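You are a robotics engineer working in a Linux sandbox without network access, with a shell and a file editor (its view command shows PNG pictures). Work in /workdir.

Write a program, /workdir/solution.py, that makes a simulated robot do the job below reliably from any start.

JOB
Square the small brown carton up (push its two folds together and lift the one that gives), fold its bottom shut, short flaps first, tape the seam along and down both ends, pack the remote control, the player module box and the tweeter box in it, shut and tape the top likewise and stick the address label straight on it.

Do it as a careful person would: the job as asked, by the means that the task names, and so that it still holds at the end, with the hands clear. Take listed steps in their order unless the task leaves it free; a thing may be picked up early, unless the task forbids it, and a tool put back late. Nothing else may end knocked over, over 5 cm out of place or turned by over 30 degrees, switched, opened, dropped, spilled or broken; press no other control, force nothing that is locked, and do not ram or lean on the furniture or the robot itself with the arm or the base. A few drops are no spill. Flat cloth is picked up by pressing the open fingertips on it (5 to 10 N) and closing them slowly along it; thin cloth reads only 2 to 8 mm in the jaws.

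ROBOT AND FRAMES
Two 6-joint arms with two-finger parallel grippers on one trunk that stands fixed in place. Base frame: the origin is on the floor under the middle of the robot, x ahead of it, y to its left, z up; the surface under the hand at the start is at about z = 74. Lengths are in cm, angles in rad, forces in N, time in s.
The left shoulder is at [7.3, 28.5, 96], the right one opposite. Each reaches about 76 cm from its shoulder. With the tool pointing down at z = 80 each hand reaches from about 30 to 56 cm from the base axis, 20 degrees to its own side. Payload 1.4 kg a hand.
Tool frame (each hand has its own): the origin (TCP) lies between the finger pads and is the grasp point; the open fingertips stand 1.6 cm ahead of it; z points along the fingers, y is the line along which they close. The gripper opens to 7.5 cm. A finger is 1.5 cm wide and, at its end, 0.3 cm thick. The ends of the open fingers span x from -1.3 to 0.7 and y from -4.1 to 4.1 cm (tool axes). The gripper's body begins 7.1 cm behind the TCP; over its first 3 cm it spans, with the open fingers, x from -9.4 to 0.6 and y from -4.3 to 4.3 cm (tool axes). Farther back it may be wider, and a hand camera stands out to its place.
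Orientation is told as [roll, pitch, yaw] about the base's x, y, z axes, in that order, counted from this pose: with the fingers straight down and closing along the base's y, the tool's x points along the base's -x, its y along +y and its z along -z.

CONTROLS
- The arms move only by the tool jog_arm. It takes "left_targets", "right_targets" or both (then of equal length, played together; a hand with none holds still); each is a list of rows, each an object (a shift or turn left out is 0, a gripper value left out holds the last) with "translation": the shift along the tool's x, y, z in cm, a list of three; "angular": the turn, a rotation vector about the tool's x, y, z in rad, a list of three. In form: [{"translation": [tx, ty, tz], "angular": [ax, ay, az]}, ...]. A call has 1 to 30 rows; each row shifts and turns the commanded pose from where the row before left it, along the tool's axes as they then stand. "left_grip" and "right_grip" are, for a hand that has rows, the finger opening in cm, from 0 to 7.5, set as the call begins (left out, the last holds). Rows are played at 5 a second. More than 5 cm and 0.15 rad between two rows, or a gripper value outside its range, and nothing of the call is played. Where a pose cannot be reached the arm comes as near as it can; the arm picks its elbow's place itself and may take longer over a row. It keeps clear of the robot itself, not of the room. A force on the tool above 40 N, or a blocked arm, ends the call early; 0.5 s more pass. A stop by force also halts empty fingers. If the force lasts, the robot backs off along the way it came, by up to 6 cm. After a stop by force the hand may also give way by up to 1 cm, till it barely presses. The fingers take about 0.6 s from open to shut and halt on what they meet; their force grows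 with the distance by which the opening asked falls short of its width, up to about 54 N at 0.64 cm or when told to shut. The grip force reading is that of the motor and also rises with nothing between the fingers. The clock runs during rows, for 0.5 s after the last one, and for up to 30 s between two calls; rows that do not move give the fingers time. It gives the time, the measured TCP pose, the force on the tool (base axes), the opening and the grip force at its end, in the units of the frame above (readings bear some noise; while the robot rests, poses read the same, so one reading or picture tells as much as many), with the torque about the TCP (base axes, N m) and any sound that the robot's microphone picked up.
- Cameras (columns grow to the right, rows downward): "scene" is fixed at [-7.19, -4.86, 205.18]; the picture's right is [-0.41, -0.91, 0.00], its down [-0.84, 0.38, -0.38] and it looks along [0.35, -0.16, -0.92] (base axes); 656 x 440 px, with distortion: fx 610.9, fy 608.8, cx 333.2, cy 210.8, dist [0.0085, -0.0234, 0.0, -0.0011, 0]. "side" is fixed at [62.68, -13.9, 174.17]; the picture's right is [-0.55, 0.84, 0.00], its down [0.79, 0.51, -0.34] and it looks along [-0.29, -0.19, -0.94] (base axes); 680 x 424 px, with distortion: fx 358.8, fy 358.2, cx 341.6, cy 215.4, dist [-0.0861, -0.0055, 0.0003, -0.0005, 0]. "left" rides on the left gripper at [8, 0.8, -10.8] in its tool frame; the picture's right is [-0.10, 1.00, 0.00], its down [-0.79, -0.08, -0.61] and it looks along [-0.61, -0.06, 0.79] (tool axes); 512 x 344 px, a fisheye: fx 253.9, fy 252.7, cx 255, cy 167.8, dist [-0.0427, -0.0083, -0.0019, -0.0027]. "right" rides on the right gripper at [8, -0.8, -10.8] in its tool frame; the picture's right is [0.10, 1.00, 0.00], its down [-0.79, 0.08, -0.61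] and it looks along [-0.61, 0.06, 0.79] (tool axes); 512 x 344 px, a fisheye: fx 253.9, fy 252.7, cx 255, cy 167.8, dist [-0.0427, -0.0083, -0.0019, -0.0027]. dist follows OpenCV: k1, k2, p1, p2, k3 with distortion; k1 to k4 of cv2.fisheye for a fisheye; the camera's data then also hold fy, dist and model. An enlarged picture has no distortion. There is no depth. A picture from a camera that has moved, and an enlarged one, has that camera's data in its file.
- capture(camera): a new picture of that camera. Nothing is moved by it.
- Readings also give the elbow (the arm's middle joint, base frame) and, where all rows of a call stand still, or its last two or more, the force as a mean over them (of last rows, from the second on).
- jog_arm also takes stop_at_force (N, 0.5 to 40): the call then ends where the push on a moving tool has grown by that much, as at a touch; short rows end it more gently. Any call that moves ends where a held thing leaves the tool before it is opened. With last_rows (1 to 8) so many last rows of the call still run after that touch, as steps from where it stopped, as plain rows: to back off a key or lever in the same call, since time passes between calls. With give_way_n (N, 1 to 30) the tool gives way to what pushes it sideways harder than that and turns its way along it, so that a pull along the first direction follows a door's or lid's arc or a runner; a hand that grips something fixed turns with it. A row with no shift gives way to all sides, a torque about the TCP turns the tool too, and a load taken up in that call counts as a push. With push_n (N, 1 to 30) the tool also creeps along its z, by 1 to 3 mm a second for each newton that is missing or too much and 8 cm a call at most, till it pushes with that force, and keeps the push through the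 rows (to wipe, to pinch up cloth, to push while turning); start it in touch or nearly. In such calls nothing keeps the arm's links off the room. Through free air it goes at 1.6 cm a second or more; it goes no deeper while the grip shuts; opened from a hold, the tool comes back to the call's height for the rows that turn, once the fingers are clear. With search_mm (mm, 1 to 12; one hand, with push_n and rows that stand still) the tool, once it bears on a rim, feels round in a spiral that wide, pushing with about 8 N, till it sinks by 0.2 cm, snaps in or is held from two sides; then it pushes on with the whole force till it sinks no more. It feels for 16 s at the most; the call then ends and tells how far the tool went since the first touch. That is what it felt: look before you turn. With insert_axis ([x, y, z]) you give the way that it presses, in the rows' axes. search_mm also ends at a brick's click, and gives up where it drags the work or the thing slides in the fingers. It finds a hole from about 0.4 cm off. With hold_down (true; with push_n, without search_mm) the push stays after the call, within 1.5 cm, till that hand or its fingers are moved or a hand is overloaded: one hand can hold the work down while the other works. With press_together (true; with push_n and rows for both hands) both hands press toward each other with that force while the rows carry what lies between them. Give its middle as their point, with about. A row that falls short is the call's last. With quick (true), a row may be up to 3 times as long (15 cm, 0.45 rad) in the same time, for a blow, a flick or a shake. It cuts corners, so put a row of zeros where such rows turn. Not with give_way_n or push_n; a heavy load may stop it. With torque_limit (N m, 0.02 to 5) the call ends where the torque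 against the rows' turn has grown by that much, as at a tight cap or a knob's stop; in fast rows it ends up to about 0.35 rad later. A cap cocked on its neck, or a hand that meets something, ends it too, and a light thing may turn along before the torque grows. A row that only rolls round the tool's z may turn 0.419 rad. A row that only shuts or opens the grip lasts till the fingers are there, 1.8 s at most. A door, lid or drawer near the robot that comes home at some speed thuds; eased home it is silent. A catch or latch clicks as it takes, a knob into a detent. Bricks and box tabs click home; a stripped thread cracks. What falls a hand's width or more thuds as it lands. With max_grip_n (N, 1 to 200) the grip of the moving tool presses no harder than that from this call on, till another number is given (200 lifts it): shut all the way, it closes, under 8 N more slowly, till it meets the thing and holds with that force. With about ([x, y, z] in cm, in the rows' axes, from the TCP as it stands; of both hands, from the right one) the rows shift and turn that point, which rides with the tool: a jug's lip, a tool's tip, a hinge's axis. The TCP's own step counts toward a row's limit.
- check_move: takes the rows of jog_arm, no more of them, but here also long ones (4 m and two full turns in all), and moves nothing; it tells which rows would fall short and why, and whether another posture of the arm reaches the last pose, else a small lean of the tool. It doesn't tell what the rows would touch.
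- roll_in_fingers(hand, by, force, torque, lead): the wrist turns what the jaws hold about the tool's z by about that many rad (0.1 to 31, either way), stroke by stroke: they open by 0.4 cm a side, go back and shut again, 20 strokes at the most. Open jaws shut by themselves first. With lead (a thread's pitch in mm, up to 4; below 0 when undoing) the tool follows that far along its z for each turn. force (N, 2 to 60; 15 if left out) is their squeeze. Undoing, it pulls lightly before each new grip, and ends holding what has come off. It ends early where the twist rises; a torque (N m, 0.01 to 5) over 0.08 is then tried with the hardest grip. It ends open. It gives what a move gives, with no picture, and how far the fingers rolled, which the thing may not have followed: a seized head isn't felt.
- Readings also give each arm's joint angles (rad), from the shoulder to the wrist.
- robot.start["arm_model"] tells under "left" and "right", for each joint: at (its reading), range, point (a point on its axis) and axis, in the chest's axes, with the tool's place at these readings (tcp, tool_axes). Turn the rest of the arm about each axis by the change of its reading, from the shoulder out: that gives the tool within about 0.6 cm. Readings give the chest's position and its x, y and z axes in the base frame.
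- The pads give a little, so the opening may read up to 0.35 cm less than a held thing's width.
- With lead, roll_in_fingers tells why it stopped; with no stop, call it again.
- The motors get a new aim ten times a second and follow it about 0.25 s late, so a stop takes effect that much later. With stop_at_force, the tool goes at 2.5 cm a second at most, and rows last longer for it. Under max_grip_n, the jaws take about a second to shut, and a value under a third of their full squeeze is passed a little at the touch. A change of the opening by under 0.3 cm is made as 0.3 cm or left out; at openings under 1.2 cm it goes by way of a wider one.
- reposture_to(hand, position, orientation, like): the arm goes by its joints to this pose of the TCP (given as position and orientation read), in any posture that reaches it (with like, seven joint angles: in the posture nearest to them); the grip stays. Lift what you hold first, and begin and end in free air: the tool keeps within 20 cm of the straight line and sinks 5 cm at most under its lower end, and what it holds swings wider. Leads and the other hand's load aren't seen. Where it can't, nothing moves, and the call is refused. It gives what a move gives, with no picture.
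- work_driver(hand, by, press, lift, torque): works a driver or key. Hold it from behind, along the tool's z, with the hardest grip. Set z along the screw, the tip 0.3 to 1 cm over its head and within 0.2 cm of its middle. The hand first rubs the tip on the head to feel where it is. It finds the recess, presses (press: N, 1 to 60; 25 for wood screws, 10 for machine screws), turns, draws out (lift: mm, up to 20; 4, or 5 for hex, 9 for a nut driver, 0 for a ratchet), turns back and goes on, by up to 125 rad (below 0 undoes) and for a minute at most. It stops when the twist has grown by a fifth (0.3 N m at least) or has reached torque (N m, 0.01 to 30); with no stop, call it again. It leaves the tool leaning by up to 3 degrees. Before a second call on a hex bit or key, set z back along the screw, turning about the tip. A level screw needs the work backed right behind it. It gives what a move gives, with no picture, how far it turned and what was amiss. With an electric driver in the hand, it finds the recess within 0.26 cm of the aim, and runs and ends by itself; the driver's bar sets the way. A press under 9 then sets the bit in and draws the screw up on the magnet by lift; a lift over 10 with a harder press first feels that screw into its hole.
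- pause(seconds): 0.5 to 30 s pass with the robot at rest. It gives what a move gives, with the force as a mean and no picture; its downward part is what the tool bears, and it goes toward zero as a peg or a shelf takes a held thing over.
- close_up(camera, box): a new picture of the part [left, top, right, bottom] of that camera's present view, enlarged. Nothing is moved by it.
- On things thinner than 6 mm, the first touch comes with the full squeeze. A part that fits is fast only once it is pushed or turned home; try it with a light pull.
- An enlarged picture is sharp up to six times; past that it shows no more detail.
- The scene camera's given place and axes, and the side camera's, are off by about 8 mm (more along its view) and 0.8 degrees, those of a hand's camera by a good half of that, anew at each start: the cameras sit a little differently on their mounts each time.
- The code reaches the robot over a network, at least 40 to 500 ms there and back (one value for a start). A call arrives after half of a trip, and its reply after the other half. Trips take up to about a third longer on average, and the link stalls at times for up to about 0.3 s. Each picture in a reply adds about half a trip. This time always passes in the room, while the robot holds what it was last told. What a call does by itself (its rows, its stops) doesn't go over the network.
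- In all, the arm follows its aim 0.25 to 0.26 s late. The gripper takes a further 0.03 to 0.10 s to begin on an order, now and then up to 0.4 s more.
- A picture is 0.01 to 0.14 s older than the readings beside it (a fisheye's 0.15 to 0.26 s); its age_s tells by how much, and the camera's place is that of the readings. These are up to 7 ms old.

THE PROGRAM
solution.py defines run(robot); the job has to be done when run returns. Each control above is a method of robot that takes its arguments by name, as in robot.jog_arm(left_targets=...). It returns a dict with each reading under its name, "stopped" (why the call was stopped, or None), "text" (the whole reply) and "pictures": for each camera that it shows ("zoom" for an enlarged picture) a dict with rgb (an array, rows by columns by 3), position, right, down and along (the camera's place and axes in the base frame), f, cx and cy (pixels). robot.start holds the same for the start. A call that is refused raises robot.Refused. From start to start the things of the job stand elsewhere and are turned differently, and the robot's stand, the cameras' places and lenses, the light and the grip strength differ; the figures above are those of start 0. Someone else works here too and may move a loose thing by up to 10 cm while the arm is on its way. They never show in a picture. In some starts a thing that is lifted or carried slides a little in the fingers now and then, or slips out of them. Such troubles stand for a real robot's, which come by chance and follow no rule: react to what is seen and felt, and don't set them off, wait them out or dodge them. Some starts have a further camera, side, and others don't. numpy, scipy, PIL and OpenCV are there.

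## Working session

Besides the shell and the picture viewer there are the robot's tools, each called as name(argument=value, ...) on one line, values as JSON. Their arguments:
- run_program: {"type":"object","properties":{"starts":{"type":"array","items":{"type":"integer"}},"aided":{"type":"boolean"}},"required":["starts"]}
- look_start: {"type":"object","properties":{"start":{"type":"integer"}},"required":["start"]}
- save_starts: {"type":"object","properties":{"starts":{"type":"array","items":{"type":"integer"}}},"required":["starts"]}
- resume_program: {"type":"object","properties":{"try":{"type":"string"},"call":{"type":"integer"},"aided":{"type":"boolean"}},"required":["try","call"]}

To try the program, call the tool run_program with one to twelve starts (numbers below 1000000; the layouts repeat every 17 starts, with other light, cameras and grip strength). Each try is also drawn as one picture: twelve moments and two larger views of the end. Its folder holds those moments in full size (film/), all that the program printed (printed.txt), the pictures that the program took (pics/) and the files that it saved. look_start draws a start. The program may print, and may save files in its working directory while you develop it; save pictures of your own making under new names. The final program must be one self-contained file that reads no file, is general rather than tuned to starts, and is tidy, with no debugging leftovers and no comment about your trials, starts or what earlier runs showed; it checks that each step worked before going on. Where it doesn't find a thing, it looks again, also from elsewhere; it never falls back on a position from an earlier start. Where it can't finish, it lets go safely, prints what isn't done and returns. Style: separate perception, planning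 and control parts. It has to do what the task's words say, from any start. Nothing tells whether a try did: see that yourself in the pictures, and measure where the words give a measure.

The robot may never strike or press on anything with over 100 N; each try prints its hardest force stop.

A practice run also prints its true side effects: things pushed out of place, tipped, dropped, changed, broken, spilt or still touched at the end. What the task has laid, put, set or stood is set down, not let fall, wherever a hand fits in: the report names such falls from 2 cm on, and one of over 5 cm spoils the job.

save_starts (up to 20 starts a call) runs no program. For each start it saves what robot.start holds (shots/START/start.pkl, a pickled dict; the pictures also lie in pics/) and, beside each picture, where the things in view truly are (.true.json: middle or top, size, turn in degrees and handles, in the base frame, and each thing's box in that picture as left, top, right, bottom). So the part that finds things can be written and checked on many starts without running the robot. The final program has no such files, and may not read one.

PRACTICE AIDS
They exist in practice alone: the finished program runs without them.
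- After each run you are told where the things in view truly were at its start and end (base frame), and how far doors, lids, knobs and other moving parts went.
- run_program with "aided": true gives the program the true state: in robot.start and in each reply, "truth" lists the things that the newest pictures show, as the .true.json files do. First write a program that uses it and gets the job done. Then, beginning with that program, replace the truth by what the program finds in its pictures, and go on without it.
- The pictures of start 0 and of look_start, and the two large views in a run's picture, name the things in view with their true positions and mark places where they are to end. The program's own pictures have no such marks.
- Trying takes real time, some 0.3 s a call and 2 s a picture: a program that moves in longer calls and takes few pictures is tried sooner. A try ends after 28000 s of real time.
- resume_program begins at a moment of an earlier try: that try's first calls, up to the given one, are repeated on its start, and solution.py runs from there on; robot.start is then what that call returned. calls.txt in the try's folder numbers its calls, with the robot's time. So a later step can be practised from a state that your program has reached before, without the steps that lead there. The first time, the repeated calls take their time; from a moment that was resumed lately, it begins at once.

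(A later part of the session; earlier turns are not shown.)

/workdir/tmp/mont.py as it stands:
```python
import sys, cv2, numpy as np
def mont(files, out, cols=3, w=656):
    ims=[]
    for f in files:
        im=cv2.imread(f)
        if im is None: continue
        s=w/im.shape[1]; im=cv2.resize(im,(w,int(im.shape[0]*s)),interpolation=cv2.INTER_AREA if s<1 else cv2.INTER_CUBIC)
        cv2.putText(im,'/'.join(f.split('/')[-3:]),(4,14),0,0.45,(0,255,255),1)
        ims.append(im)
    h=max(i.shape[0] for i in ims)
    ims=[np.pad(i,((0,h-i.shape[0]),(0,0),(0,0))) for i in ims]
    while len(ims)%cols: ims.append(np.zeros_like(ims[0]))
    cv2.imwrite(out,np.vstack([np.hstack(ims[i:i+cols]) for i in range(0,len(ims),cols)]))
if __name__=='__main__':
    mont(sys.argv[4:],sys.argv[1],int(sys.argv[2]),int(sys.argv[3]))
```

```bash
cd /workdir; cat > tmp/lay.py <<'E'
import json,glob,pickle,numpy as np
L={}
for s in range(51):
    T={}
    for f in glob.glob(f'shots/{s}/pics/*.true.json'):
        for t in json.load(open(f))['things']: T[t['name']]=t
    st=pickle.load(open(f'shots/{s}/start.pkl','rb'))
    L[s]=T
    p=st['pictures']
    if s%17<6: print(s%17,s,T['small brown carton inside']['top'],T['small brown carton inside']['yaw'], p['scene']['position'].round(), p['scene']['f'], p['side']['position'].round(), p['side']['f'], T.get('red tape gun',{}).get('centre'),T.get('address label',{}).get('centre'))
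pickle.dump(L,open('tmp/layouts.pkl','wb'))
E
python3 tmp/lay.py | sort -n -k1 -k2
```

```text
0 0 [25.0, -18.8, 81.3] -108.0 [ -7.  -5. 205.] 610.9 [ 63. -14. 174.] 358.8 [14.3, -51.4, 76.9] [69.0, -8.2, 81.5]
0 17 [25.0, -18.8, 81.3] -108.0 [ 25.  20. 207.] 610.9 [ 63. -20. 174.] 396.5 [14.3, -51.4, 76.9] [69.0, -8.2, 81.5]
0 34 [25.0, -18.8, 81.3] -108.0 [ 52. -12. 177.] 379.6 [-38. -44. 185.] 534.6 [14.3, -51.4, 76.9] [69.0, -8.2, 81.5]
1 1 [29.7, -10.9, 81.3] -137.0 [ 31.   4. 179.] 485.7 [ 10. -82. 137.] 485.7 None [65.9, -10.6, 81.5]
1 18 [29.7, -10.9, 81.3] -137.0 [ 32.   5. 179.] 487.4 [ 17. -79. 145.] 479.2 None [65.9, -10.6, 81.5]
1 35 [29.7, -10.9, 81.3] -137.0 [  8.   8. 210.] 610.9 [ 62.  -5. 177.] 472.3 [8.0, -56.3, 76.9] [65.9, -10.6, 81.5]
2 2 [21.2, 2.8, 81.3] -82.0 [  2.  10. 178.] 538.1 [ 63.  29. 211.] 534.6 [35.4, -36.9, 76.9] [48.4, 37.5, 81.5]
2 19 [21.2, 2.8, 81.3] -82.0 [ 14.   6. 181.] 460.5 [ 62. -73. 177.] 534.6 None [48.4, 37.5, 81.5]
2 36 [21.2, 2.9, 81.3] -82.0 [ 14.  27. 180.] 505.0 [ 68.  29. 210.] 534.6 [35.4, -36.9, 76.9] [48.4, 37.5, 81.5]
3 3 [28.0, -27.2, 81.3] -128.0 [  8.  -0. 206.] 610.9 [ 59. -12. 172.] 472.0 None [62.4, -16.9, 81.5]
3 20 [28.0, -27.2, 81.3] -128.0 [ 45. -19. 176.] 454.1 [ -9. -27. 203.] 534.6 [12.0, -69.8, 76.9] [62.4, -16.9, 81.5]
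3 37 [28.0, -27.2, 81.3] -128.0 [ 36.  -6. 174.] 459.8 [  4. -55. 202.] 534.6 [12.0, -69.8, 76.9] [62.4, -16.9, 81.5]
4 4 [36.3, -20.4, 81.3] -128.0 [ 40.  16. 169.] 491.0 [ 54. -43. 169.] 468.8 [9.5, -55.9, 76.9] [64.8, -4.7, 81.5]
4 21 [36.3, -20.4, 81.3] -128.0 [ 58.  -2. 172.] 564.1 [-37. -52. 171.] 534.6 None [64.8, -4.7, 81.5]
4 38 [36.3, -20.4, 81.3] -128.0 [ -12. -117.  119.] 610.9 [ 37.   5. 172.] 472.2 None [64.8, -4.7, 81.5]
5 5 [29.1, -7.1, 81.3] -149.0 [  2.  -0. 148.] 310.4 [ 34.   2. 174.] 493.6 [17.7, -56.2, 76.9] [66.7, 1.8, 81.5]
5 22 [29.1, -7.1, 81.3] -149.0 [ 13. -79. 124.] 549.1 [-107.  -72.  230.] 534.6 None [66.7, 1.8, 81.5]
5 39 [29.1, -7.1, 81.3] -149.0 [  2.  -1. 148.] 306.0 [ 17.  13. 207.] 534.6 None [66.7, 1.8, 81.5]
```

```bash
cd /workdir; mkdir -p dev; cat > dev/geo.py <<'E'
import numpy as np, cv2
from scipy.spatial.transform import Rotation as Rot
X,Y,Z=np.eye(3)
R0=np.diag([-1.,1.,-1.])
def vec(*a): return np.array(a,float)
def unit(v):
    v=np.asarray(v,float); return v/np.linalg.norm(v)
def rot(v): return cv2.Rodrigues(np.asarray(v,float))[0]
def rotvec(R): return Rot.from_matrix(R).as_rotvec()
def pose(p,R=np.eye(3)):
    T=np.eye(4); T[:3,:3]=R; T[:3,3]=p; return T
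def inv(T): return pose(-T[:3,:3].T@T[:3,3],T[:3,:3].T)
def app(T,P): return np.asarray(P,float)@T[:3,:3].T+T[:3,3]
def rpy2R(o): return Rot.from_euler('xyz',o).as_matrix()@R0
def R2rpy(R): return Rot.from_matrix(R@R0).as_euler('xyz')
def tool(z,x):
    z=unit(z); x=np.asarray(x,float); x=unit(x-z*(x@z)); return np.column_stack([x,np.cross(z,x),z])
def hdir(a): return vec(np.cos(a),np.sin(a),0)
def interp(A,B,s): return pose(A[:3,3]*(1-s)+B[:3,3]*s, A[:3,:3]@rot(s*rotvec(A[:3,:3].T@B[:3,:3])))
BASE={'left':vec(6,30,96),'right':vec(6,-30,96)}
SIGN={'left':-1,'right':1}
LO=vec(-2.583,-1.536,0.035,-1.536,0.035,-2.059); HI=vec(3.019,2.059,3.054,1.536,3.107,2.059)
# canonical joints: yaw (ccw), shoulder, elbow, wrist pitch, wrist yaw (0 straight), roll
def chain(h,q):
    """frames of links"""
    F=[]
    T=pose(BASE[h],rot(Z*q[0])); F.append(T)
    T=T@pose([2,0,0],rot(Y*q[1])); F.append(T)
    T=T@pose([0,0,26.4],rot(Y*q[2])); F.append(T)
    T=T@pose([-6,0,24.5],rot(Y*q[3])); F.append(T)
    T=T@pose([0,0,7.4],rot(X*q[4])); F.append(T)
    T=T@pose([0,0,3.55],rot(Z*q[5])); F.append(T)
    F.append(T@pose([4.3,0,13.1]))
    return F
def fk(h,q): return chain(h,q)[-1]
def canon(h,j):
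    s=SIGN[h]
    return vec(s*j[0],j[1],j[3],j[4],s*(j[5]-np.pi/2),s*j[6])
def uncanon(h,q):
    s=SIGN[h]
    return [s*q[0],q[1],0,q[2],q[3],s*q[4]+np.pi/2,s*q[5]]
class Cam:
    def __init__(s,p):
        s.rgb=p.get('rgb'); s.T=pose(np.array(p['position'],float),np.column_stack([p['right'],p['down'],p['along']]))
        u,_,vt=np.linalg.svd(s.T[:3,:3]); s.T[:3,:3]=u@vt
        s.fx=p['f']; s.fy=p.get('fy',p['f']); s.cx=p['cx']; s.cy=p['cy']
        s.fish=p.get('model')=='fisheye'; s.dist=np.array(p.get('dist',np.zeros(5)),float)
    def project(s,P,T=None):
        T=s.T if T is None else T
        Q=(np.asarray(P,float)-T[:3,3])@T[:3,:3]; k=s.dist
        x,y,z=Q[...,0],Q[...,1],Q[...,2]
        if s.fish:
            r=np.hypot(x,y)+1e-12; t=np.arctan2(r,z); t2=t*t
            d=t*(1+t2*(k[0]+t2*(k[1]+t2*(k[2]+t2*k[3]))))/r
            a,b=x*d,y*d
        else:
            z=np.maximum(z,1e-3); x=x/z;y=y/z; r2=np.minimum(x*x+y*y,2.5); d=1+r2*(k[0]+r2*(k[1]+r2*k[4]))
            a=x*d+2*k[2]*x*y+k[3]*(r2+2*x*x); b=y*d+k[2]*(r2+2*y*y)+2*k[3]*x*y
        return np.stack([s.fx*a+s.cx,s.fy*b+s.cy],-1)
    def rays(s,uv,T=None):
        T=s.T if T is None else T
        uv=np.asarray(uv,float); a=(uv[...,0]-s.cx)/s.fx; b=(uv[...,1]-s.cy)/s.fy; k=s.dist
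        if s.fish:
            d=np.hypot(a,b)+1e-12; t=d.copy()
            for _ in range(8):
                t2=t*t; t=d/(1+t2*(k[0]+t2*(k[1]+t2*(k[2]+t2*k[3]))))
            v=np.stack([a/d*np.sin(t),b/d*np.sin(t),np.cos(t)],-1)
        else:
            x,y=a,b
            for _ in range(8):
                r2=x*x+y*y; d=1+r2*(k[0]+r2*(k[1]+r2*k[4]))
                x,y=(a-2*k[2]*x*y-k[3]*(r2+2*x*x))/d,(b-k[2]*(r2+2*y*y)-2*k[3]*x*y)/d
            v=np.stack([x,y,np.ones_like(x)],-1); v/=np.linalg.norm(v,axis=-1,keepdims=True)
        return v@T[:3,:3].T
    def on_plane(s,uv,z,T=None):
        T=s.T if T is None else T
        d=s.rays(uv,T); return T[:3,3]+d*((z-T[2,3])/d[...,2:3])
E
python3 - <<'E'
import sys; sys.path.insert(0,'dev')
from geo import *
import pickle
np.set_printoptions(precision=3,suppress=True)
for s in (0,2,12):
    st=pickle.load(open(f'shots/{s}/start.pkl','rb'))
    for h in ('left','right'):
        m=st['arm_model'][h]
        T=fk(h,canon(h,m['at']))
        print(h,T[:3,3],st[h+'_position'],R2rpy(T[:3,:3]),st[h+'_orientation'], np.array(m['axis'][5]), chain(h,canon(h,m['at']))[3][:3,0], m['axis'][6], T[:3,2])
        c=Cam(st['pictures'][h]); print((inv(pose(st[h+'_position'],rpy2R(st[h+'_orientation'])))@c.T)[:3].ravel())
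E
```

```text
left [27.44   1.753 95.577] [27.35, 1.76, 95.6] [-0.    -0.007 -0.002] [0.0, -0.007, -0.002] [ 0.672 -0.741  0.005] [-0.672  0.741 -0.005] [-0.0071, 0.0001, 1.0] [ 0.007 -0.    -1.   ]
[ -0.099  -0.787  -0.609   7.976   0.995  -0.079  -0.06    0.804  -0.001
  -0.612   0.791 -10.776]
right [ 27.716 -34.71   97.841] [27.61, -34.72, 97.86] [ 0.005 -0.002  0.007] [0.005, -0.002, 0.007] [-0.984  0.181 -0.001] [-0.984  0.181 -0.001] [0.0019, 0.0054, -1.0] [ 0.002  0.005 -1.   ]
[  0.096  -0.787  -0.609   8.015   0.995   0.075   0.06   -0.8    -0.001
  -0.612   0.791 -10.74 ]
left [31.904 34.91  95.465] [31.8, 34.9, 95.46] [-0.003 -0.    -0.007] [-0.003, 0.0, -0.007] [ 0.987  0.161 -0.   ] [-0.987 -0.161  0.   ] [-0.0001, 0.003, 1.0] [ 0.    -0.003 -1.   ]
[ -0.098  -0.787  -0.609   7.966   0.995  -0.078  -0.059   0.832  -0.001
  -0.612   0.791 -10.823]
right [27.27   1.882 95.291] [27.18, 1.87, 95.32] [-0.008  0.002  0.005] [-0.007, 0.002, 0.005] [-0.624 -0.781  0.007] [-0.624 -0.781  0.007] [-0.0018, -0.0078, -1.0] [-0.002 -0.008 -1.   ]
[  0.097  -0.787  -0.609   8.035   0.995   0.077   0.06   -0.785   0.
  -0.612   0.791 -10.749]
left [34.091 33.657 95.499] [33.99, 33.68, 95.52] [-0.01   0.017 -0.007] [-0.011, 0.017, -0.007] [ 0.993  0.115 -0.018] [-0.993 -0.115  0.018] [0.0169, 0.0099, 0.9998] [-0.017 -0.01  -1.   ]
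[ -0.097  -0.787  -0.609   7.991   0.995  -0.078  -0.058   0.787  -0.002
  -0.612   0.791 -10.775]
right [27.404 -1.458 95.311] [27.29, -1.46, 95.32] [-0.007 -0.001  0.002] [-0.007, -0.002, 0.004] [-0.667 -0.745  0.005] [-0.667 -0.745  0.004] [0.001, -0.007, -1.0] [ 0.001 -0.007 -1.   ]
[  0.096  -0.788  -0.608   8.021   0.995   0.075   0.059  -0.793  -0.001
  -0.611   0.792 -10.761]
```

```bash
cd /workdir; sed -i 's/pose(\[4.3,0,13.1\])/pose([4.4,0,13.08])/' dev/geo.py; cat >> dev/geo.py <<'E'
def wrap(a): return (a+np.pi)%(2*np.pi)-np.pi
FORE=np.hypot(6,24.5); FA=np.arctan2(6,24.5)
def ik(h,T):
    """joint angles (front, elbow up, wrist unflipped) and margin to limits (negative: unreachable)"""
    R=T[:3,:3]; W=T[:3,3]-R@vec(4.4,0,16.63)-BASE[h]
    q0=np.arctan2(W[1],W[0]); c,s=np.cos(q0),np.sin(q0)
    M=np.array([[c,s,0],[-s,c,0],[0,0,1]])@R
    z=M[:,2]; q4=-np.arcsin(np.clip(z[1],-1,1)); pitch=np.arctan2(z[0],z[2])%(2*np.pi)
    if pitch>1.75*np.pi: pitch-=2*np.pi
    q5=np.arctan2(M[1,0],M[1,1])
    r=np.hypot(W[0],W[1])-2-7.4*np.sin(pitch); d=W[2]-7.4*np.cos(pitch)
    D=np.hypot(r,d); ce=(D*D-26.4**2-FORE**2)/(2*26.4*FORE)
    e=np.arccos(np.clip(ce,-1,1))
    q1=np.arctan2(r,d)-np.arctan2(FORE*np.sin(e),26.4+FORE*np.cos(e)); q2=e+FA
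    q=vec(q0,q1,q2,pitch-q1-q2,q4,q5)
    lim=np.array([[-2.583,-1.536,0.035,-1.536,-1.536,-2.059],[2.583,2.059,3.054,1.536,1.536,2.059]])
    m=min((q-lim[0]).min(),(lim[1]-q).min(),(26.4+FORE-D)/10)
    return q,m
E
cat > dev/arm.py <<'E'
import numpy as np, pickle, os
from geo import *
np.set_printoptions(precision=2,suppress=True,linewidth=200)
H=('left','right')
class Bot:
    def __init__(s,robot,state=None):
        s.robot=robot; s.n=0; s.r=dict(robot.start); s.truth={}; s.log=[]
        s.cmd={}
        if state: s.__dict__.update(state)
        else:
            for h in H: s.cmd[h]=s.read(h)
        s._take(robot.start)
    def state(s): return {k:v for k,v in s.__dict__.items() if k not in('robot','log')}
    def mark(s,name=''):
        pickle.dump(s.state(),open(f'state_{s.n}.pkl','wb')); print('MARK',name,'call',s.n,'t',s.r['clock'])
    def _take(s,r):
        if 'left_position' in r: s.r={k:v for k,v in r.items() if k!='pictures'}
        for t in r.get('truth',[]): s.truth[t['name'].replace('small brown carton','C').strip()]=t
    def call(s,name,**k):
        s.n+=1
        r=getattr(s.robot,name)(**k); s._take(r); return r
    def read(s,h): return pose(s.r[h+'_position'],rpy2R(s.r[h+'_orientation']))
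    def q(s,h): return canon(h,s.r[h+'_joint angles'])
    def force(s,h): return np.array(s.r[h+'_ft_force'])
    def err(s,h):
        A=s.read(h); B=s.cmd[h]; return A[:3,3]-B[:3,3], np.degrees(rotvec(A[:3,:3]@B[:3,:3].T))
    def show(s,tag,hs=H):
        print(s.n,tag,'|'.join(f" {h[0]} p{s.read(h)[:3,3]} e{s.err(h)[0]} a{s.err(h)[1].round(1)} F{s.force(h)} g{s.r[h+'_grip_width']}" for h in hs), s.r['stopped'] or '', s.r.get('sound',''))
    def play(s,paths,grip={},**k):
        """paths: hand -> list of poses, one a row"""
        n=max(len(p) for p in paths.values()); r=None
        for i in range(0,n,30):
            a=dict(k)
            for h,p in paths.items():
                p=list(p)+[p[-1]]*(n-len(p)); rows=[]
                for T in p[i:i+30]:
                    D=inv(s.cmd[h])@T; s.cmd[h]=T
                    rows.append({'translation':D[:3,3].tolist(),'angular':rotvec(D[:3,:3]).tolist()})
                a[h+'_targets']=rows
                if h in grip: a[h+'_grip']=grip[h]
            r=s.call('jog_arm',**a)
            if r['stopped']:
                for h in paths: s.cmd[h]=s.read(h)
                break
        return r
    def move(s,goals,step=4.,turn=.13,grip={},hold=0,**k):
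        """goals: hand -> pose or list of waypoints (same count)"""
        goals={h:(g if isinstance(g,list) else [g]) for h,g in goals.items()}
        cur={h:s.cmd[h] for h in goals}; paths={h:[] for h in goals}
        for i in range(max(len(g) for g in goals.values())):
            nx={h:g[min(i,len(g)-1)] for h,g in goals.items()}
            n=max(1,*[int(np.ceil(max(np.linalg.norm(nx[h][:3,3]-cur[h][:3,3])/step,np.linalg.norm(rotvec(cur[h][:3,:3].T@nx[h][:3,:3]))/turn)-1e-6)) for h in goals])
            for h in goals: paths[h]+=[interp(cur[h],nx[h],(j+1)/n) for j in range(n)]
            cur=nx
        for h in goals: paths[h]+=[cur[h]]*hold
        return s.play(paths,grip,**k)
    def grip(s,h,w,**k): return s.play({h:[s.cmd[h]]*2},{h:w},**k)
    def repose(s,h,T):
        q,m=ik(h,T)
        r=s.call('reposture_to',hand=h,position=T[:3,3].tolist(),orientation=R2rpy(T[:3,:3]).tolist(),like=[float(x) for x in uncanon(h,q)]); s.cmd[h]=T; return r
    def snap(s,c):
        r=s.call('capture',camera=c); return Cam(r['pictures'][c])
    def zoom(s,c,P,rad):
        cam=Cam(s.robot.start['pictures'][c]) if not hasattr(s,'cams') else s.cams[c]
        uv=cam.project(P); w=rad*cam.fx/np.linalg.norm(P-cam.T[:3,3]); Hh,W=cam.rgb.shape[:2]
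        b=[max(0,uv[0]-w*1.3),max(0,uv[1]-w),min(W,uv[0]+w*1.3),min(Hh,uv[1]+w)]
        r=s.call('close_up',camera=c,box=[int(x) for x in b]); return Cam(r['pictures']['zoom'])
def down(p,yaw=0,tilt=0,roll=0):
    """tool pointing down, body toward yaw; tilt>0 points the fingers outward along yaw"""
    return pose(p,rot(Z*yaw)@rot(-Y*tilt)@rot(X*roll)@R0)
def begin(robot,frm=None):
    if frm:
        b=Bot(robot,pickle.load(open(f'/workdir/runs/{frm[0]}/state_{frm[1]}.pkl','rb')))
    else:
        b=Bot(robot); b.cams={c:Cam(p) for c,p in robot.start['pictures'].items() if c in('scene','side')}
    return b
E
cat > solution.py <<'E'
import sys; sys.path.insert(0,'/workdir/dev'); sys.dont_write_bytecode=True
from arm import *
def run(robot):
    b=begin(robot); b.show('start')
    for i in range(2):
        b.play({h:[b.cmd[h]]*2 for h in H}); b.show('zero')
    b.repose('right',down([30,-30,100],0)); b.show('repose',['right'])
    b.play({'right':[b.cmd['right']]*2}); b.show('zero',['right'])
    rng=np.random.default_rng(0); data=[]
    b.move({'left':down([25,50,105],0.5)})
    h='right'; C=vec(47,-5,75)
    k=0
    while k<24:
        p=vec(rng.uniform(28,48),rng.uniform(-30,12),rng.uniform(86,100))
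        T=down(p,rng.uniform(-1,1.8),rng.uniform(-.3,.7),rng.uniform(-.5,.5))
        if min(ik(h,interp(b.cmd[h],T,x))[1] for x in np.linspace(0,1,8))<.1: continue
        camp=app(T,[8,0,-10.8]); al=T[:3,:3]@vec(-.35,0,.93)
        if unit(C-camp)@al<.85: continue
        b.move({h:T},hold=1); b.show('pose',[h]); c=b.snap(h); k+=1
        data.append(dict(h=h,q=b.q(h),cmd=T,read=b.read(h),cam=c,F=b.force(h)))
    pickle.dump((data,b.truth),open('data.pkl','wb'))
    b.move({h:down([38,-25,90],0)}); b.move({h:down([38,-25,80],0)}); b.show('above',[h]); b.grip(h,0)
    r=b.move({h:down([38,-25,72],0)},step=.5,stop_at_force=8); b.show('touch',[h]); print(r['text'])
    b.play({h:[b.cmd[h]]*3}); b.show('zero',[h])
    b.move({h:down([38,-25,80],0)}); b.show('above',[h])
E
python3 - <<'E'
import sys; sys.path.insert(0,'dev')
from geo import *
rng=np.random.default_rng(0)
for i in range(5):
    q=rng.uniform([-1,0,.5,-1,-1,-2],[1,1.2,2,1.5,1,2]); print(np.abs(ik('left',fk('left',q))[0]-q).max())
E
```

```text
5.773159728050814e-15
4.440892098500626e-16
2.4424906541753444e-15
1.1102230246251565e-15
2.7755575615628914e-16
```

run_program(starts=[12], aided=true)

```text
start 12: the program ran to its end; ended at 102 s after 59 calls; force stops 0; side effects: none; picture: runs/005_start12/film.png
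truly, at the start (base frame, cm): remote control middle [46.0, 34.4, 74.9], turned -169.0 degrees; small brown carton inside top [45.6, 2.7, 81.3], turned -110.0 degrees; player module box middle [35.8, 23.0, 75.4], turned 163.0 degrees; tweeter box middle [35.4, 35.7, 75.8], turned 145.0 degrees; address label middle [55.7, 22.3, 81.5], turned -79.0 degrees; small brown carton back bottom flap middle [37.0, -9.1, 75.1], turned to 0.0 degrees (shut 90.0, open 0.0); small brown carton right bottom flap middle [36.4, -12.1, 74.4], turned to -0.0 degrees (shut 90.0, open 0.0); small brown carton front bottom flap middle [41.7, 4.1, 74.2], turned to 0.0 degrees (shut 90.0, open 0.0); small brown carton left bottom flap middle [43.1, 6.8, 74.8], turned to 0.0 degrees (shut 90.0, open 0.0); small brown carton back wall middle [44.9, -11.9, 75.1], turned to 178.0 degrees (shut 90.0, open 0.0); small brown carton left wall middle [50.6, 4.1, 74.8], turned to 2.0 degrees (shut 90.0, open 0.0); label feeder middle [58.9, 22.9, 77.7], turned -79.0 degrees; small brown carton back top flap middle [52.8, -14.7, 75.1], turned to 0.0 degrees (shut 90.0, open 0.0); small brown carton front top flap middle [57.5, -1.5, 74.2], turned to 0.0 degrees (shut 90.0, open 0.0); small brown carton left top flap middle [58.2, 1.4, 74.8], turned to 0.0 degrees (shut 90.0, open 0.0); red tape gun middle [39.8, -39.8, 76.9], turned 7.0 degrees
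truly, at the end (base frame, cm): remote control middle [46.0, 34.4, 74.9], turned -169.0 degrees; small brown carton inside top [45.6, 2.7, 81.3], turned -110.0 degrees; player module box middle [35.8, 23.0, 75.4], turned 163.0 degrees; tweeter box middle [35.4, 35.7, 75.8], turned 145.0 degrees; address label middle [55.7, 22.3, 81.5], turned -79.0 degrees; small brown carton right wall middle [43.9, -14.8, 74.4], turned to 2.0 degrees (shut 90.0, open 0.0); small brown carton right bottom flap middle [36.4, -12.1, 74.4], turned to -0.0 degrees (shut 90.0, open 0.0); red tape gun middle [39.8, -39.8, 76.9], turned 7.0 degrees; small brown carton back wall middle [44.9, -11.9, 75.1], turned to 178.0 degrees (shut 90.0, open 0.0); small brown carton back bottom flap middle [37.0, -9.1, 75.1], turned to 0.0 degrees (shut 90.0, open 0.0); small brown carton back top flap middle [52.8, -14.7, 75.1], turned to 0.0 degrees (shut 90.0, open 0.0); small brown carton front bottom flap middle [41.7, 4.1, 74.2], turned to 0.0 degrees (shut 90.0, open 0.0); small brown carton front top flap middle [57.5, -1.5, 74.2], turned to 0.0 degrees (shut 90.0, open 0.0); small brown carton left wall middle [50.6, 4.1, 74.8], turned to 2.0 degrees (shut 90.0, open 0.0); small brown carton left bottom flap middle [43.1, 6.8, 74.8], turned to 0.0 degrees (shut 90.0, open 0.0); small brown carton left top flap middle [58.2, 1.4, 74.8], turned to 0.0 degrees (shut 90.0, open 0.0)
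truly, parts that move: small brown carton back bottom flap turns from 90 (shut) to 0 (open) degrees: 0 at the start, 0 to 0 on the way, 0 at the end; small brown carton right bottom flap turns from 90 (shut) to 0 (open) degrees: -0 at the start, -0 to -0 on the way, -0 at the end; small brown carton front bottom flap turns from 90 (shut) to 0 (open) degrees: 0 at the start, 0 to 0 on the way, 0 at the end; small brown carton left bottom flap turns from 90 (shut) to 0 (open) degrees: 0 at the start, 0 to 0 on the way, 0 at the end; small brown carton back wall turns from 90 (shut) to 0 (open) degrees: 178 at the start, 178 to 178 on the way, 178 at the end; small brown carton left wall turns from 90 (shut) to 0 (open) degrees: 2 at the start, 2 to 2 on the way, 2 at the end; small brown carton back top flap turns from 90 (shut) to 0 (open) degrees: 0 at the start, 0 to 0 on the way, 0 at the end; small brown carton front top flap turns from 90 (shut) to 0 (open) degrees: 0 at the start, 0 to 0 on the way, 0 at the end
1] g7.5  
34 pose  r p[ 41.74 -16.75  95.93] e[ 0.27 -0.11 -0.02] a[-0.5 -0.3  0.1] F[-2.2  0.4 -1.2] g7.5  
36 pose  r p[46.35 -6.04 86.47] e[ 0.41 -0.54 -0.09] a[-0.7 -0.2 -0.7] F[-13.7  -5.7  -1.7] g7.5  
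38 pose  r p[32.17  6.23 93.58] e[ 0.36 -0.01 -0.32] a[-0.2 -0.   0.1] F[ -2.5 -10.8  -3.6] g7.5  
40 pose  r p[ 42.26 -16.47  88.34] e[ 0.34 -0.25 -0.12] a[-0.7 -0.  -0.2] F[ 0.7 -0.6  1. ] g7.5  
42 pose  r p[ 47.23 -21.77  92.82] e[ 0.36 -0.14 -0.35] a[-0.8  0.1  0. ] F[-2.1  1.3 -0.8] g7.5  
44 pose  r p[42.78 -2.85 94.47] e[ 0.44  0.02 -0.09] a[-0.1 -0.  -0. ] F[-3.4 -2.2 -2. ] g7.5  
46 pose  r p[ 31.12 -17.02  95.76] e[ 0.39 -0.15 -0.26] a[-0.6  0.3 -0.3] F[3.  1.7 0.8] g7.5  
48 pose  r p[41.82  1.83 87.12] e[ 0.38 -0.11 -0.42] a[-0.7 -0.2 -0. ] F[7.1 6.8 1.2] g7.5  
50 pose  r p[42.31 -5.36 95.51] e[ 0.43  0.05 -0.75] a[-0.8  0.4  0.2] F[ 1.5  0.9 -0.5] g7.5  
52 pose  r p[33.09 -0.8  95.36] e[ 0.51 -0.   -0.38] a[-0.7  0.  -0.1] F[ 0.7  0.4 -0.4] g7.5  
55 above  r p[ 38.43 -25.32  80.07] e[ 0.43 -0.32  0.07] a[-0.7 -0.4 -0.4] F[-0.6  1.   2.6] g7.5  
57 touch  r p[ 38.41 -25.28  75.52] e[0. 0. 0.] a[0. 0. 0.] F[1.1 0.7 0.4] g0.0 stopped in row 11 (right hand): the force on the tool changed by as much as was asked; the commanded pose now lies on the row's line, as far along as the tool got 
clock: 98.9
left_position: [28.71, 38.24, 100.39]
left_orientation: [-0.059, 0.138, 0.11]
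left_ft_force: [0.9, -0.2, 0.6]
left_torque: [-0.02, 0.0, -0.02]
left_grip_width: 7.5
left_grip_force: 0.0
left_joint angles: [-0.328, 0.182, 0.0, 1.567, 1.541, 1.543, -0.216]
left_elbow: [12.38, 32.2, 121.99]
right_position: [38.41, -25.28, 75.52]
right_orientation: [-0.009, 0.0, -0.005]
right_ft_force: [1.1, 0.7, 0.4]
right_torque: [-0.02, 0.04, 0.03]
right_grip_width: 0.0
right_grip_force: 39.9
right_joint angles: [0.131, 0.675, 0.0, 1.876, 0.59, 1.58, 0.136]
right_elbow: [24.39, -27.59, 116.6]
right joints allow a turn about the tool's z of: [1.92, -2.269]
chest position: [0.01, 0.0, 96.01]
chest axes: [[1.0, 0.0, 0.0], [0.0, 1.0, 0.0], [0.0, 0.0, 1.0]]
hardest press of base, trunk or arm so far: 35 N
stops so far: 1
stopped in row 11 (right hand): the force on the tool changed by as much as was asked; the commanded pose now lies on the row's line, as far along as the tool got
58 zero  r p[ 38.41 -25.28  75.51] e[ 0.    0.   -0.01] a[0. 0. 0.] F[0.7 1.2 0.5] g0.0  
59 above  r p[ 37.77 -25.35  79.57] e[-0.23 -0.35 -0.43] a[-0.4  0.1 -0.3] F[ 7.   0.7 -2.1] g0.0
```

```bash
cd /workdir; head -14 runs/005_start12/printed.txt | cut -c1-330; ls -la --time-style=full-iso runs/005_start12 | head -12; python3 tmp/mont.py tmp/a.png 4 450 $(ls runs/005_start12/pics/0*_right.png | head -12)
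```

```text
0 start  l p[33.99 33.68 95.52] e[0. 0. 0.] a[0. 0. 0.] F[-0.6 -0.2  0.7] g7.5| r p[27.29 -1.46 95.32] e[0. 0. 0.] a[0. 0. 0.] F[0.8 0.2 0.6] g7.5  
1 zero  l p[34.   33.65 95.52] e[ 0.01 -0.03  0.  ] a[0. 0. 0.] F[-1.1  0.2 -0.3] g7.5| r p[27.29 -1.47 95.32] e[ 0.   -0.01  0.  ] a[ 0.   0.  -0.1] F[-0.1 -0.3  0.1] g7.5  
2 zero  l p[34.   33.65 95.52] e[ 0.01 -0.03  0.  ] a[0. 0. 0.] F[-0.6  0.   0.3] g7.5| r p[27.29 -1.47 95.32] e[ 0.   -0.01  0.  ] a[ 0.   0.  -0.1] F[-0.5 -0.8  0.2] g7.5  
3 repose  r p[ 30.24 -30.13  99.97] e[ 0.24 -0.13 -0.03] a[-0.6 -0.1 -0.2] F[4.  1.1 1.4] g7.5  
4 zero  r p[ 30.25 -30.13  99.97] e[ 0.25 -0.13 -0.03] a[-0.6 -0.1 -0.2] F[2.2 0.4 0.9] g7.5  
6 pose  r p[ 34.3  -12.23  86.21] e[ 0.31  0.02 -0.19] a[ 0.1 -0.2  0.1] F[-1.9 -2.  -1.3] g7.5  
8 pose  r p[ 42.06 -13.87  87.76] e[ 0.29 -0.2  -0.13] a[-0.4 -0.5 -0.5] F[-2.1 -1.1  0.7] g7.5  
10 pose  r p[ 40.27 -16.    91.4 ] e[ 0.38 -0.19 -0.08] a[-0.4 -0.2 -0.3] F[5.6 3.3 0.9] g7.5  
12 pose  r p[ 35.18 -23.9   92.24] e[ 0.46 -0.21 -0.06] a[-0.5  0.4 -0.2] F[1.9 0.  0.4] g7.5  
14 pose  r p[ 36.31 -22.    87.15] e[ 0.22 -0.34 -0.12] a[-0.6 -0.2  0.2] F[-2.3 -0.3 -0.5] g7.5  
16 pose  r p[32.21  9.6  90.81] e[ 0.22  0.03 -0.3 ] a[-0.3 -0.1  0. ] F[-1.5 -3.3 -0.5] g7.5  
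18 pose  r p[ 47.18 -11.03  96.69] e[ 0.2  -0.35  0.08] a[-0.4 -0.3 -0.4] F[3.7 0.8 1.2] g7.5  
20 pose  r p[44.55 -6.59 89.61] e[ 0.36 -0.13 -0.43] a[-0.6  0.4  0.1] F[-0.6 -0.2 -0.9] g7.5  
22 pose  r p[ 47.59 -14.35  93.47] e[ 0.41  0.14 -0.27] a[-0.3  0.1 -0.3] F[1.6 0.4 1.3] g7.5  
total 13928
drwxr-xr-x 4 agent agent     4096 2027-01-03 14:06:36.847991922 +0000 .
drwxr-xr-x 4 agent agent     4096 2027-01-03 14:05:19.035995417 +0000 ..
-rw-r--r-- 1 agent agent     1054 1970-01-01 00:00:00.000000000 +0000 calls.txt
-rw-r--r-- 1 agent agent 12704885 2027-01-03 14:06:23.895992504 +0000 data.pkl
drwxr-xr-x 2 agent agent     4096 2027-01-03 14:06:36.839991923 +0000 film
-rw-r--r-- 1 agent agent  1521492 1970-01-01 00:00:00.000000000 +0000 film.png
drwxr-xr-x 2 agent agent     4096 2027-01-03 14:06:23.878963787 +0000 pics
-rw-r--r-- 1 agent agent     4535 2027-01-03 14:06:31.703018424 +0000 printed.txt
-rw-r--r-- 1 agent agent     1360 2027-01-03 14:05:19.045238081 +0000 solution.py
```

View /workdir/tmp/a.png

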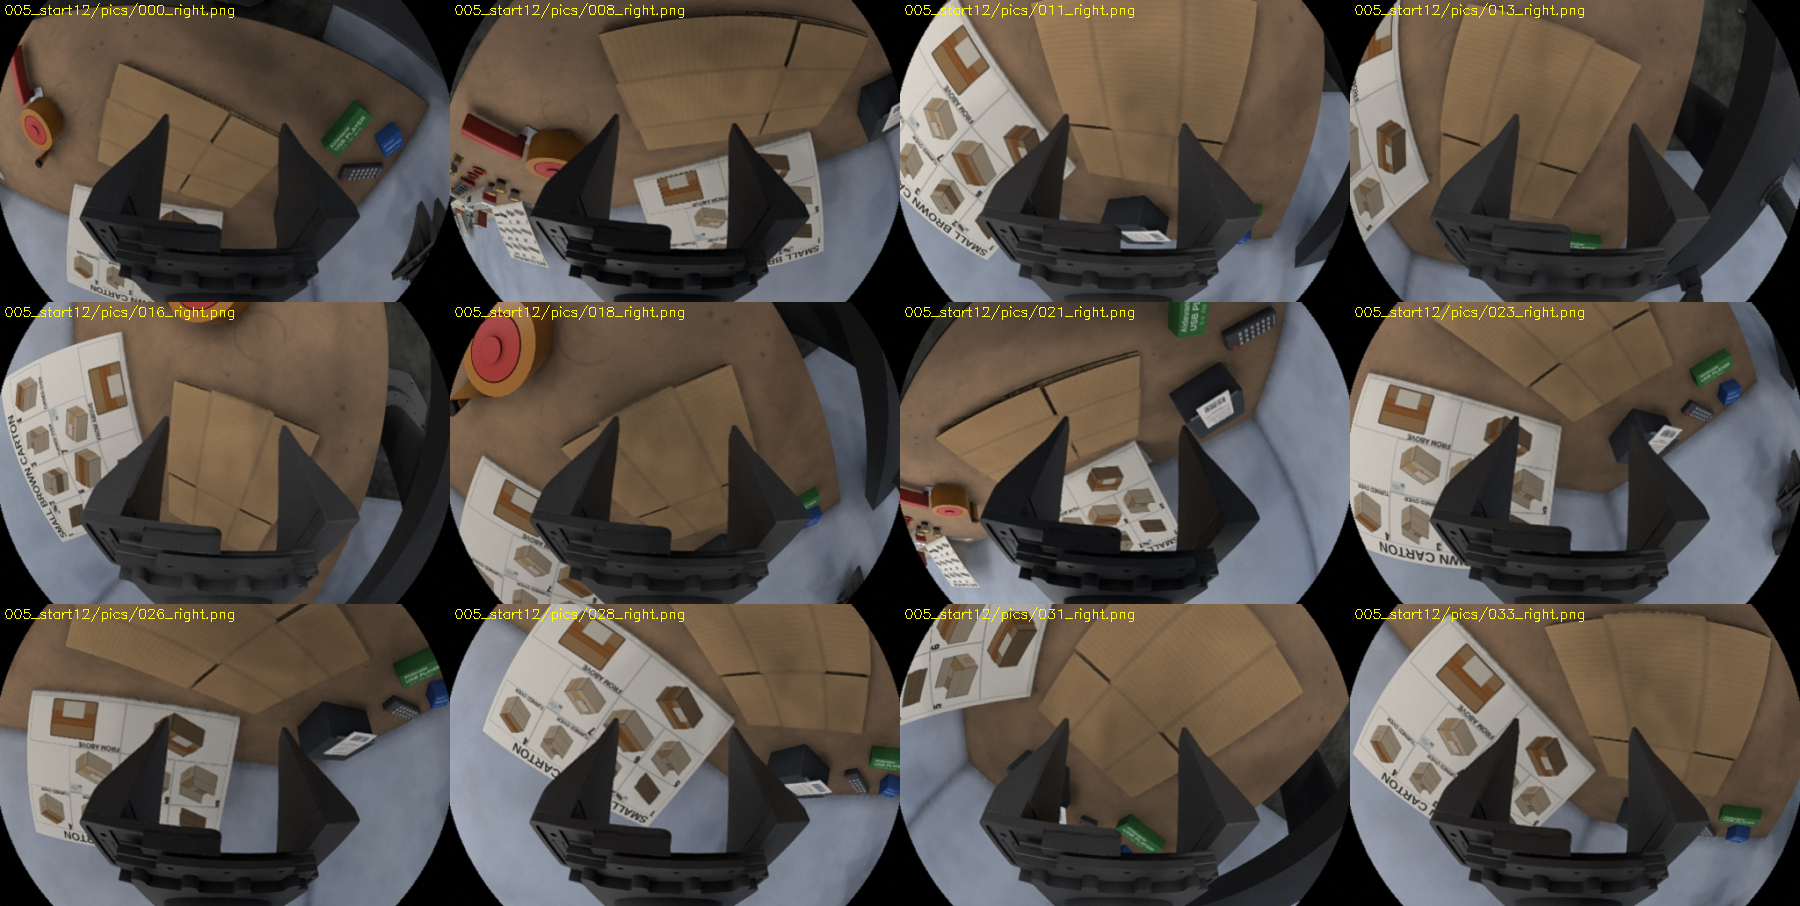

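```bash
cd /workdir; cat > tmp/cg.py <<'E'
import sys; sys.path.insert(0,'dev')
from geo import *
import pickle,collections
np.set_printoptions(precision=2,suppress=True)
L=pickle.load(open('tmp/layouts.pkl','rb'))
M={}
for s in range(17):
    M[s]={}
    for k in (s+34,s+17,s): M[s].update(L[k])
pickle.dump(M,open('tmp/M.pkl','wb'))
acc=collections.defaultdict(list)
for s,T in M.items():
    ins=T['small brown carton inside']; a=np.radians(ins['yaw']); F=pose([*ins['top'][:2],74],rot(Z*a))
    for n,t in T.items():
        if 'small brown' in n:
            for k in ('centre','pivot'):
                if k in t: acc[n[19:],k].append(app(inv(F),t[k]))
            if 'handles' in t: acc[n[19:],'h'].append(app(inv(F),t['handles'][0]))
            if 'axis' in t: acc[n[19:],'axis'].append(F[:3,:3].T@t['axis'])
    print(s,[n for n in ('red tape gun','label feeder','carton leaflet','address label') if n not in T], T.get('red tape gun',{}).get('centre'), T.get('red tape gun',{}).get('yaw'), T.get('carton leaflet',{}).get('centre'))
for k in sorted(acc): print(k,len(acc[k]),np.mean(acc[k],0),np.std(acc[k],0).max().round(2))
E
python3 tmp/cg.py
```

```text
0 ['label feeder'] [14.3, -51.4, 76.9] -26.0 [56.1, -52.1, 87.3]
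1 [] [8.0, -56.3, 76.9] -34.0 [52.9, -49.6, 87.3]
2 ['carton leaflet'] [35.4, -36.9, 76.9] 6.0 None
3 [] [12.0, -69.8, 76.9] -50.0 [55.5, -58.3, 87.3]
4 ['label feeder'] [9.5, -55.9, 76.9] -15.0 [58.2, -46.1, 87.3]
5 [] [17.7, -56.2, 76.9] -21.0 [50.0, -35.8, 87.3]
6 [] [9.7, -53.8, 76.9] -66.0 [53.9, -59.7, 87.3]
7 ['red tape gun'] None None [50.6, -45.7, 87.3]
8 ['red tape gun', 'label feeder', 'carton leaflet'] None None None
9 ['red tape gun', 'label feeder', 'carton leaflet'] None None None
10 [] [16.3, -58.5, 76.9] -50.0 [58.6, -45.5, 87.3]
11 [] [10.7, -55.0, 76.9] -30.0 [49.6, -54.7, 87.3]
12 ['carton leaflet'] [39.8, -39.8, 76.9] 7.0 None
13 ['label feeder'] [17.7, -51.4, 76.9] -17.0 [52.1, -55.2, 87.3]
14 ['label feeder'] [7.1, -57.1, 76.9] -50.0 [52.1, -55.7, 87.3]
15 ['red tape gun'] None None [31.6, -58.6, 87.3]
16 ['red tape gun'] None None [51.7, -44.9, 87.3]
('', 'centre') 11 [-0.02  4.19  0.2 ] 0.05
('back bottom flap', 'axis') 17 [1. 0. 0.] 0.0
('back bottom flap', 'centre') 17 [14.   -4.15  1.1 ] 0.09
('back bottom flap', 'h') 17 [17.25 -6.85  1.1 ] 0.09
('back bottom flap', 'pivot') 17 [14.   -0.58  1.1 ] 0.08
('back top flap', 'axis') 17 [-1. -0.  0.] 0.0
('back top flap', 'centre') 17 [13.96 12.62  1.1 ] 0.08
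('back top flap', 'h') 17 [13.94 15.34  1.1 ] 0.09
('back top flap', 'pivot') 17 [13.97  9.06  1.1 ] 0.07
('back wall', 'axis') 17 [ 0. -1.  0.] 0.0
('back wall', 'centre') 17 [13.98  4.24  1.1 ] 0.06
('back wall', 'pivot') 17 [23.98  4.27  0.9 ] 0.11
('front bottom flap', 'axis') 17 [-1. -0.  0.] 0.0
('front bottom flap', 'centre') 17 [ 0.01 -4.18  0.2 ] 0.04
('front bottom flap', 'h') 17 [-3.21 -6.92  0.2 ] 0.05
('front bottom flap', 'pivot') 17 [ 0.  -0.6  0.2] 0.04
('front top flap', 'axis') 17 [1. 0. 0.] 0.0
('front top flap', 'centre') 17 [-0.02 12.58  0.2 ] 0.07
('front top flap', 'h') 17 [-0.04 15.32  0.2 ] 0.08
('front top flap', 'pivot') 17 [-0.03  9.05  0.2 ] 0.07
('left bottom flap', 'axis') 17 [1.   0.   0.03] 0.0
('left bottom flap', 'centre') 17 [-3.   -3.78  0.8 ] 0.05
('left bottom flap', 'h') 17 [-0.77 -6.51  0.9 ] 0.05
('left bottom flap', 'pivot') 17 [-3.01 -0.23  0.8 ] 0.05
('left top flap', 'axis') 17 [-1.   -0.   -0.03] 0.0
('left top flap', 'centre') 17 [-3.04 12.2   0.8 ] 0.07
('left top flap', 'h') 17 [-3.04 14.92  0.8 ] 0.08
('left top flap', 'pivot') 17 [-3.04  8.62  0.8 ] 0.05
('left wall', 'axis') 17 [ 0. -1.  0.] 0.0
('left wall', 'centre') 17 [-3.02  4.19  0.8 ] 0.05
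('left wall', 'pivot') 17 [3.99 4.22 0.9 ] 0.05
('right bottom flap', 'axis') 8 [-1.   -0.   -0.03] 0.01
('right bottom flap', 'centre') 8 [17.03 -3.73  0.4 ] 0.1
('right bottom flap', 'h') 8 [14.81 -6.46  0.3 ] 0.1
('right bottom flap', 'pivot') 8 [17.01 -0.17  0.4 ] 0.1
('right top flap', 'axis') 10 [1.   0.   0.03] 0.01
('right top flap', 'centre') 10 [16.96 12.24  0.4 ] 0.09
('right top flap', 'h') 10 [16.96 14.97  0.4 ] 0.11
('right top flap', 'pivot') 10 [16.97  8.68  0.4 ] 0.11
('right wall', 'axis') 8 [ 0. -1.  0.] 0.01
('right wall', 'centre') 8 [17.    4.25  0.4 ] 0.12
('right wall', 'pivot') 8 [9.98 4.23 0.3 ] 0.09
```

```bash
cd /workdir; cat > tmp/col.py <<'E'
import sys; sys.path.insert(0,'dev')
from geo import *
ims=[]
for f in ['runs/005_start12/pics/008_right.png','runs/005_start12/pics/021_right.png','shots/1/pics/000_scene.png','shots/2/pics/000_scene.png']:
    im=cv2.imread(f); im=cv2.resize(im,(512,344),interpolation=cv2.INTER_AREA)
    l=np.log(cv2.GaussianBlur(im.astype(np.float32),(0,0),1)+4); B,G,R=l[...,0],l[...,1],l[...,2]
    hue=(G-B)/(R-B+1e-3)
    a=np.clip((hue-.4)*700,0,255)*((R-B)>.15); s=np.clip((R-B)*250,0,255)
    ims.append(np.hstack([im,np.dstack([a]*3),np.dstack([s]*3)]).astype(np.uint8))
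cv2.imwrite('tmp/a.png',np.vstack(ims))
E
python3 tmp/col.py
```

```text
(no output)
```

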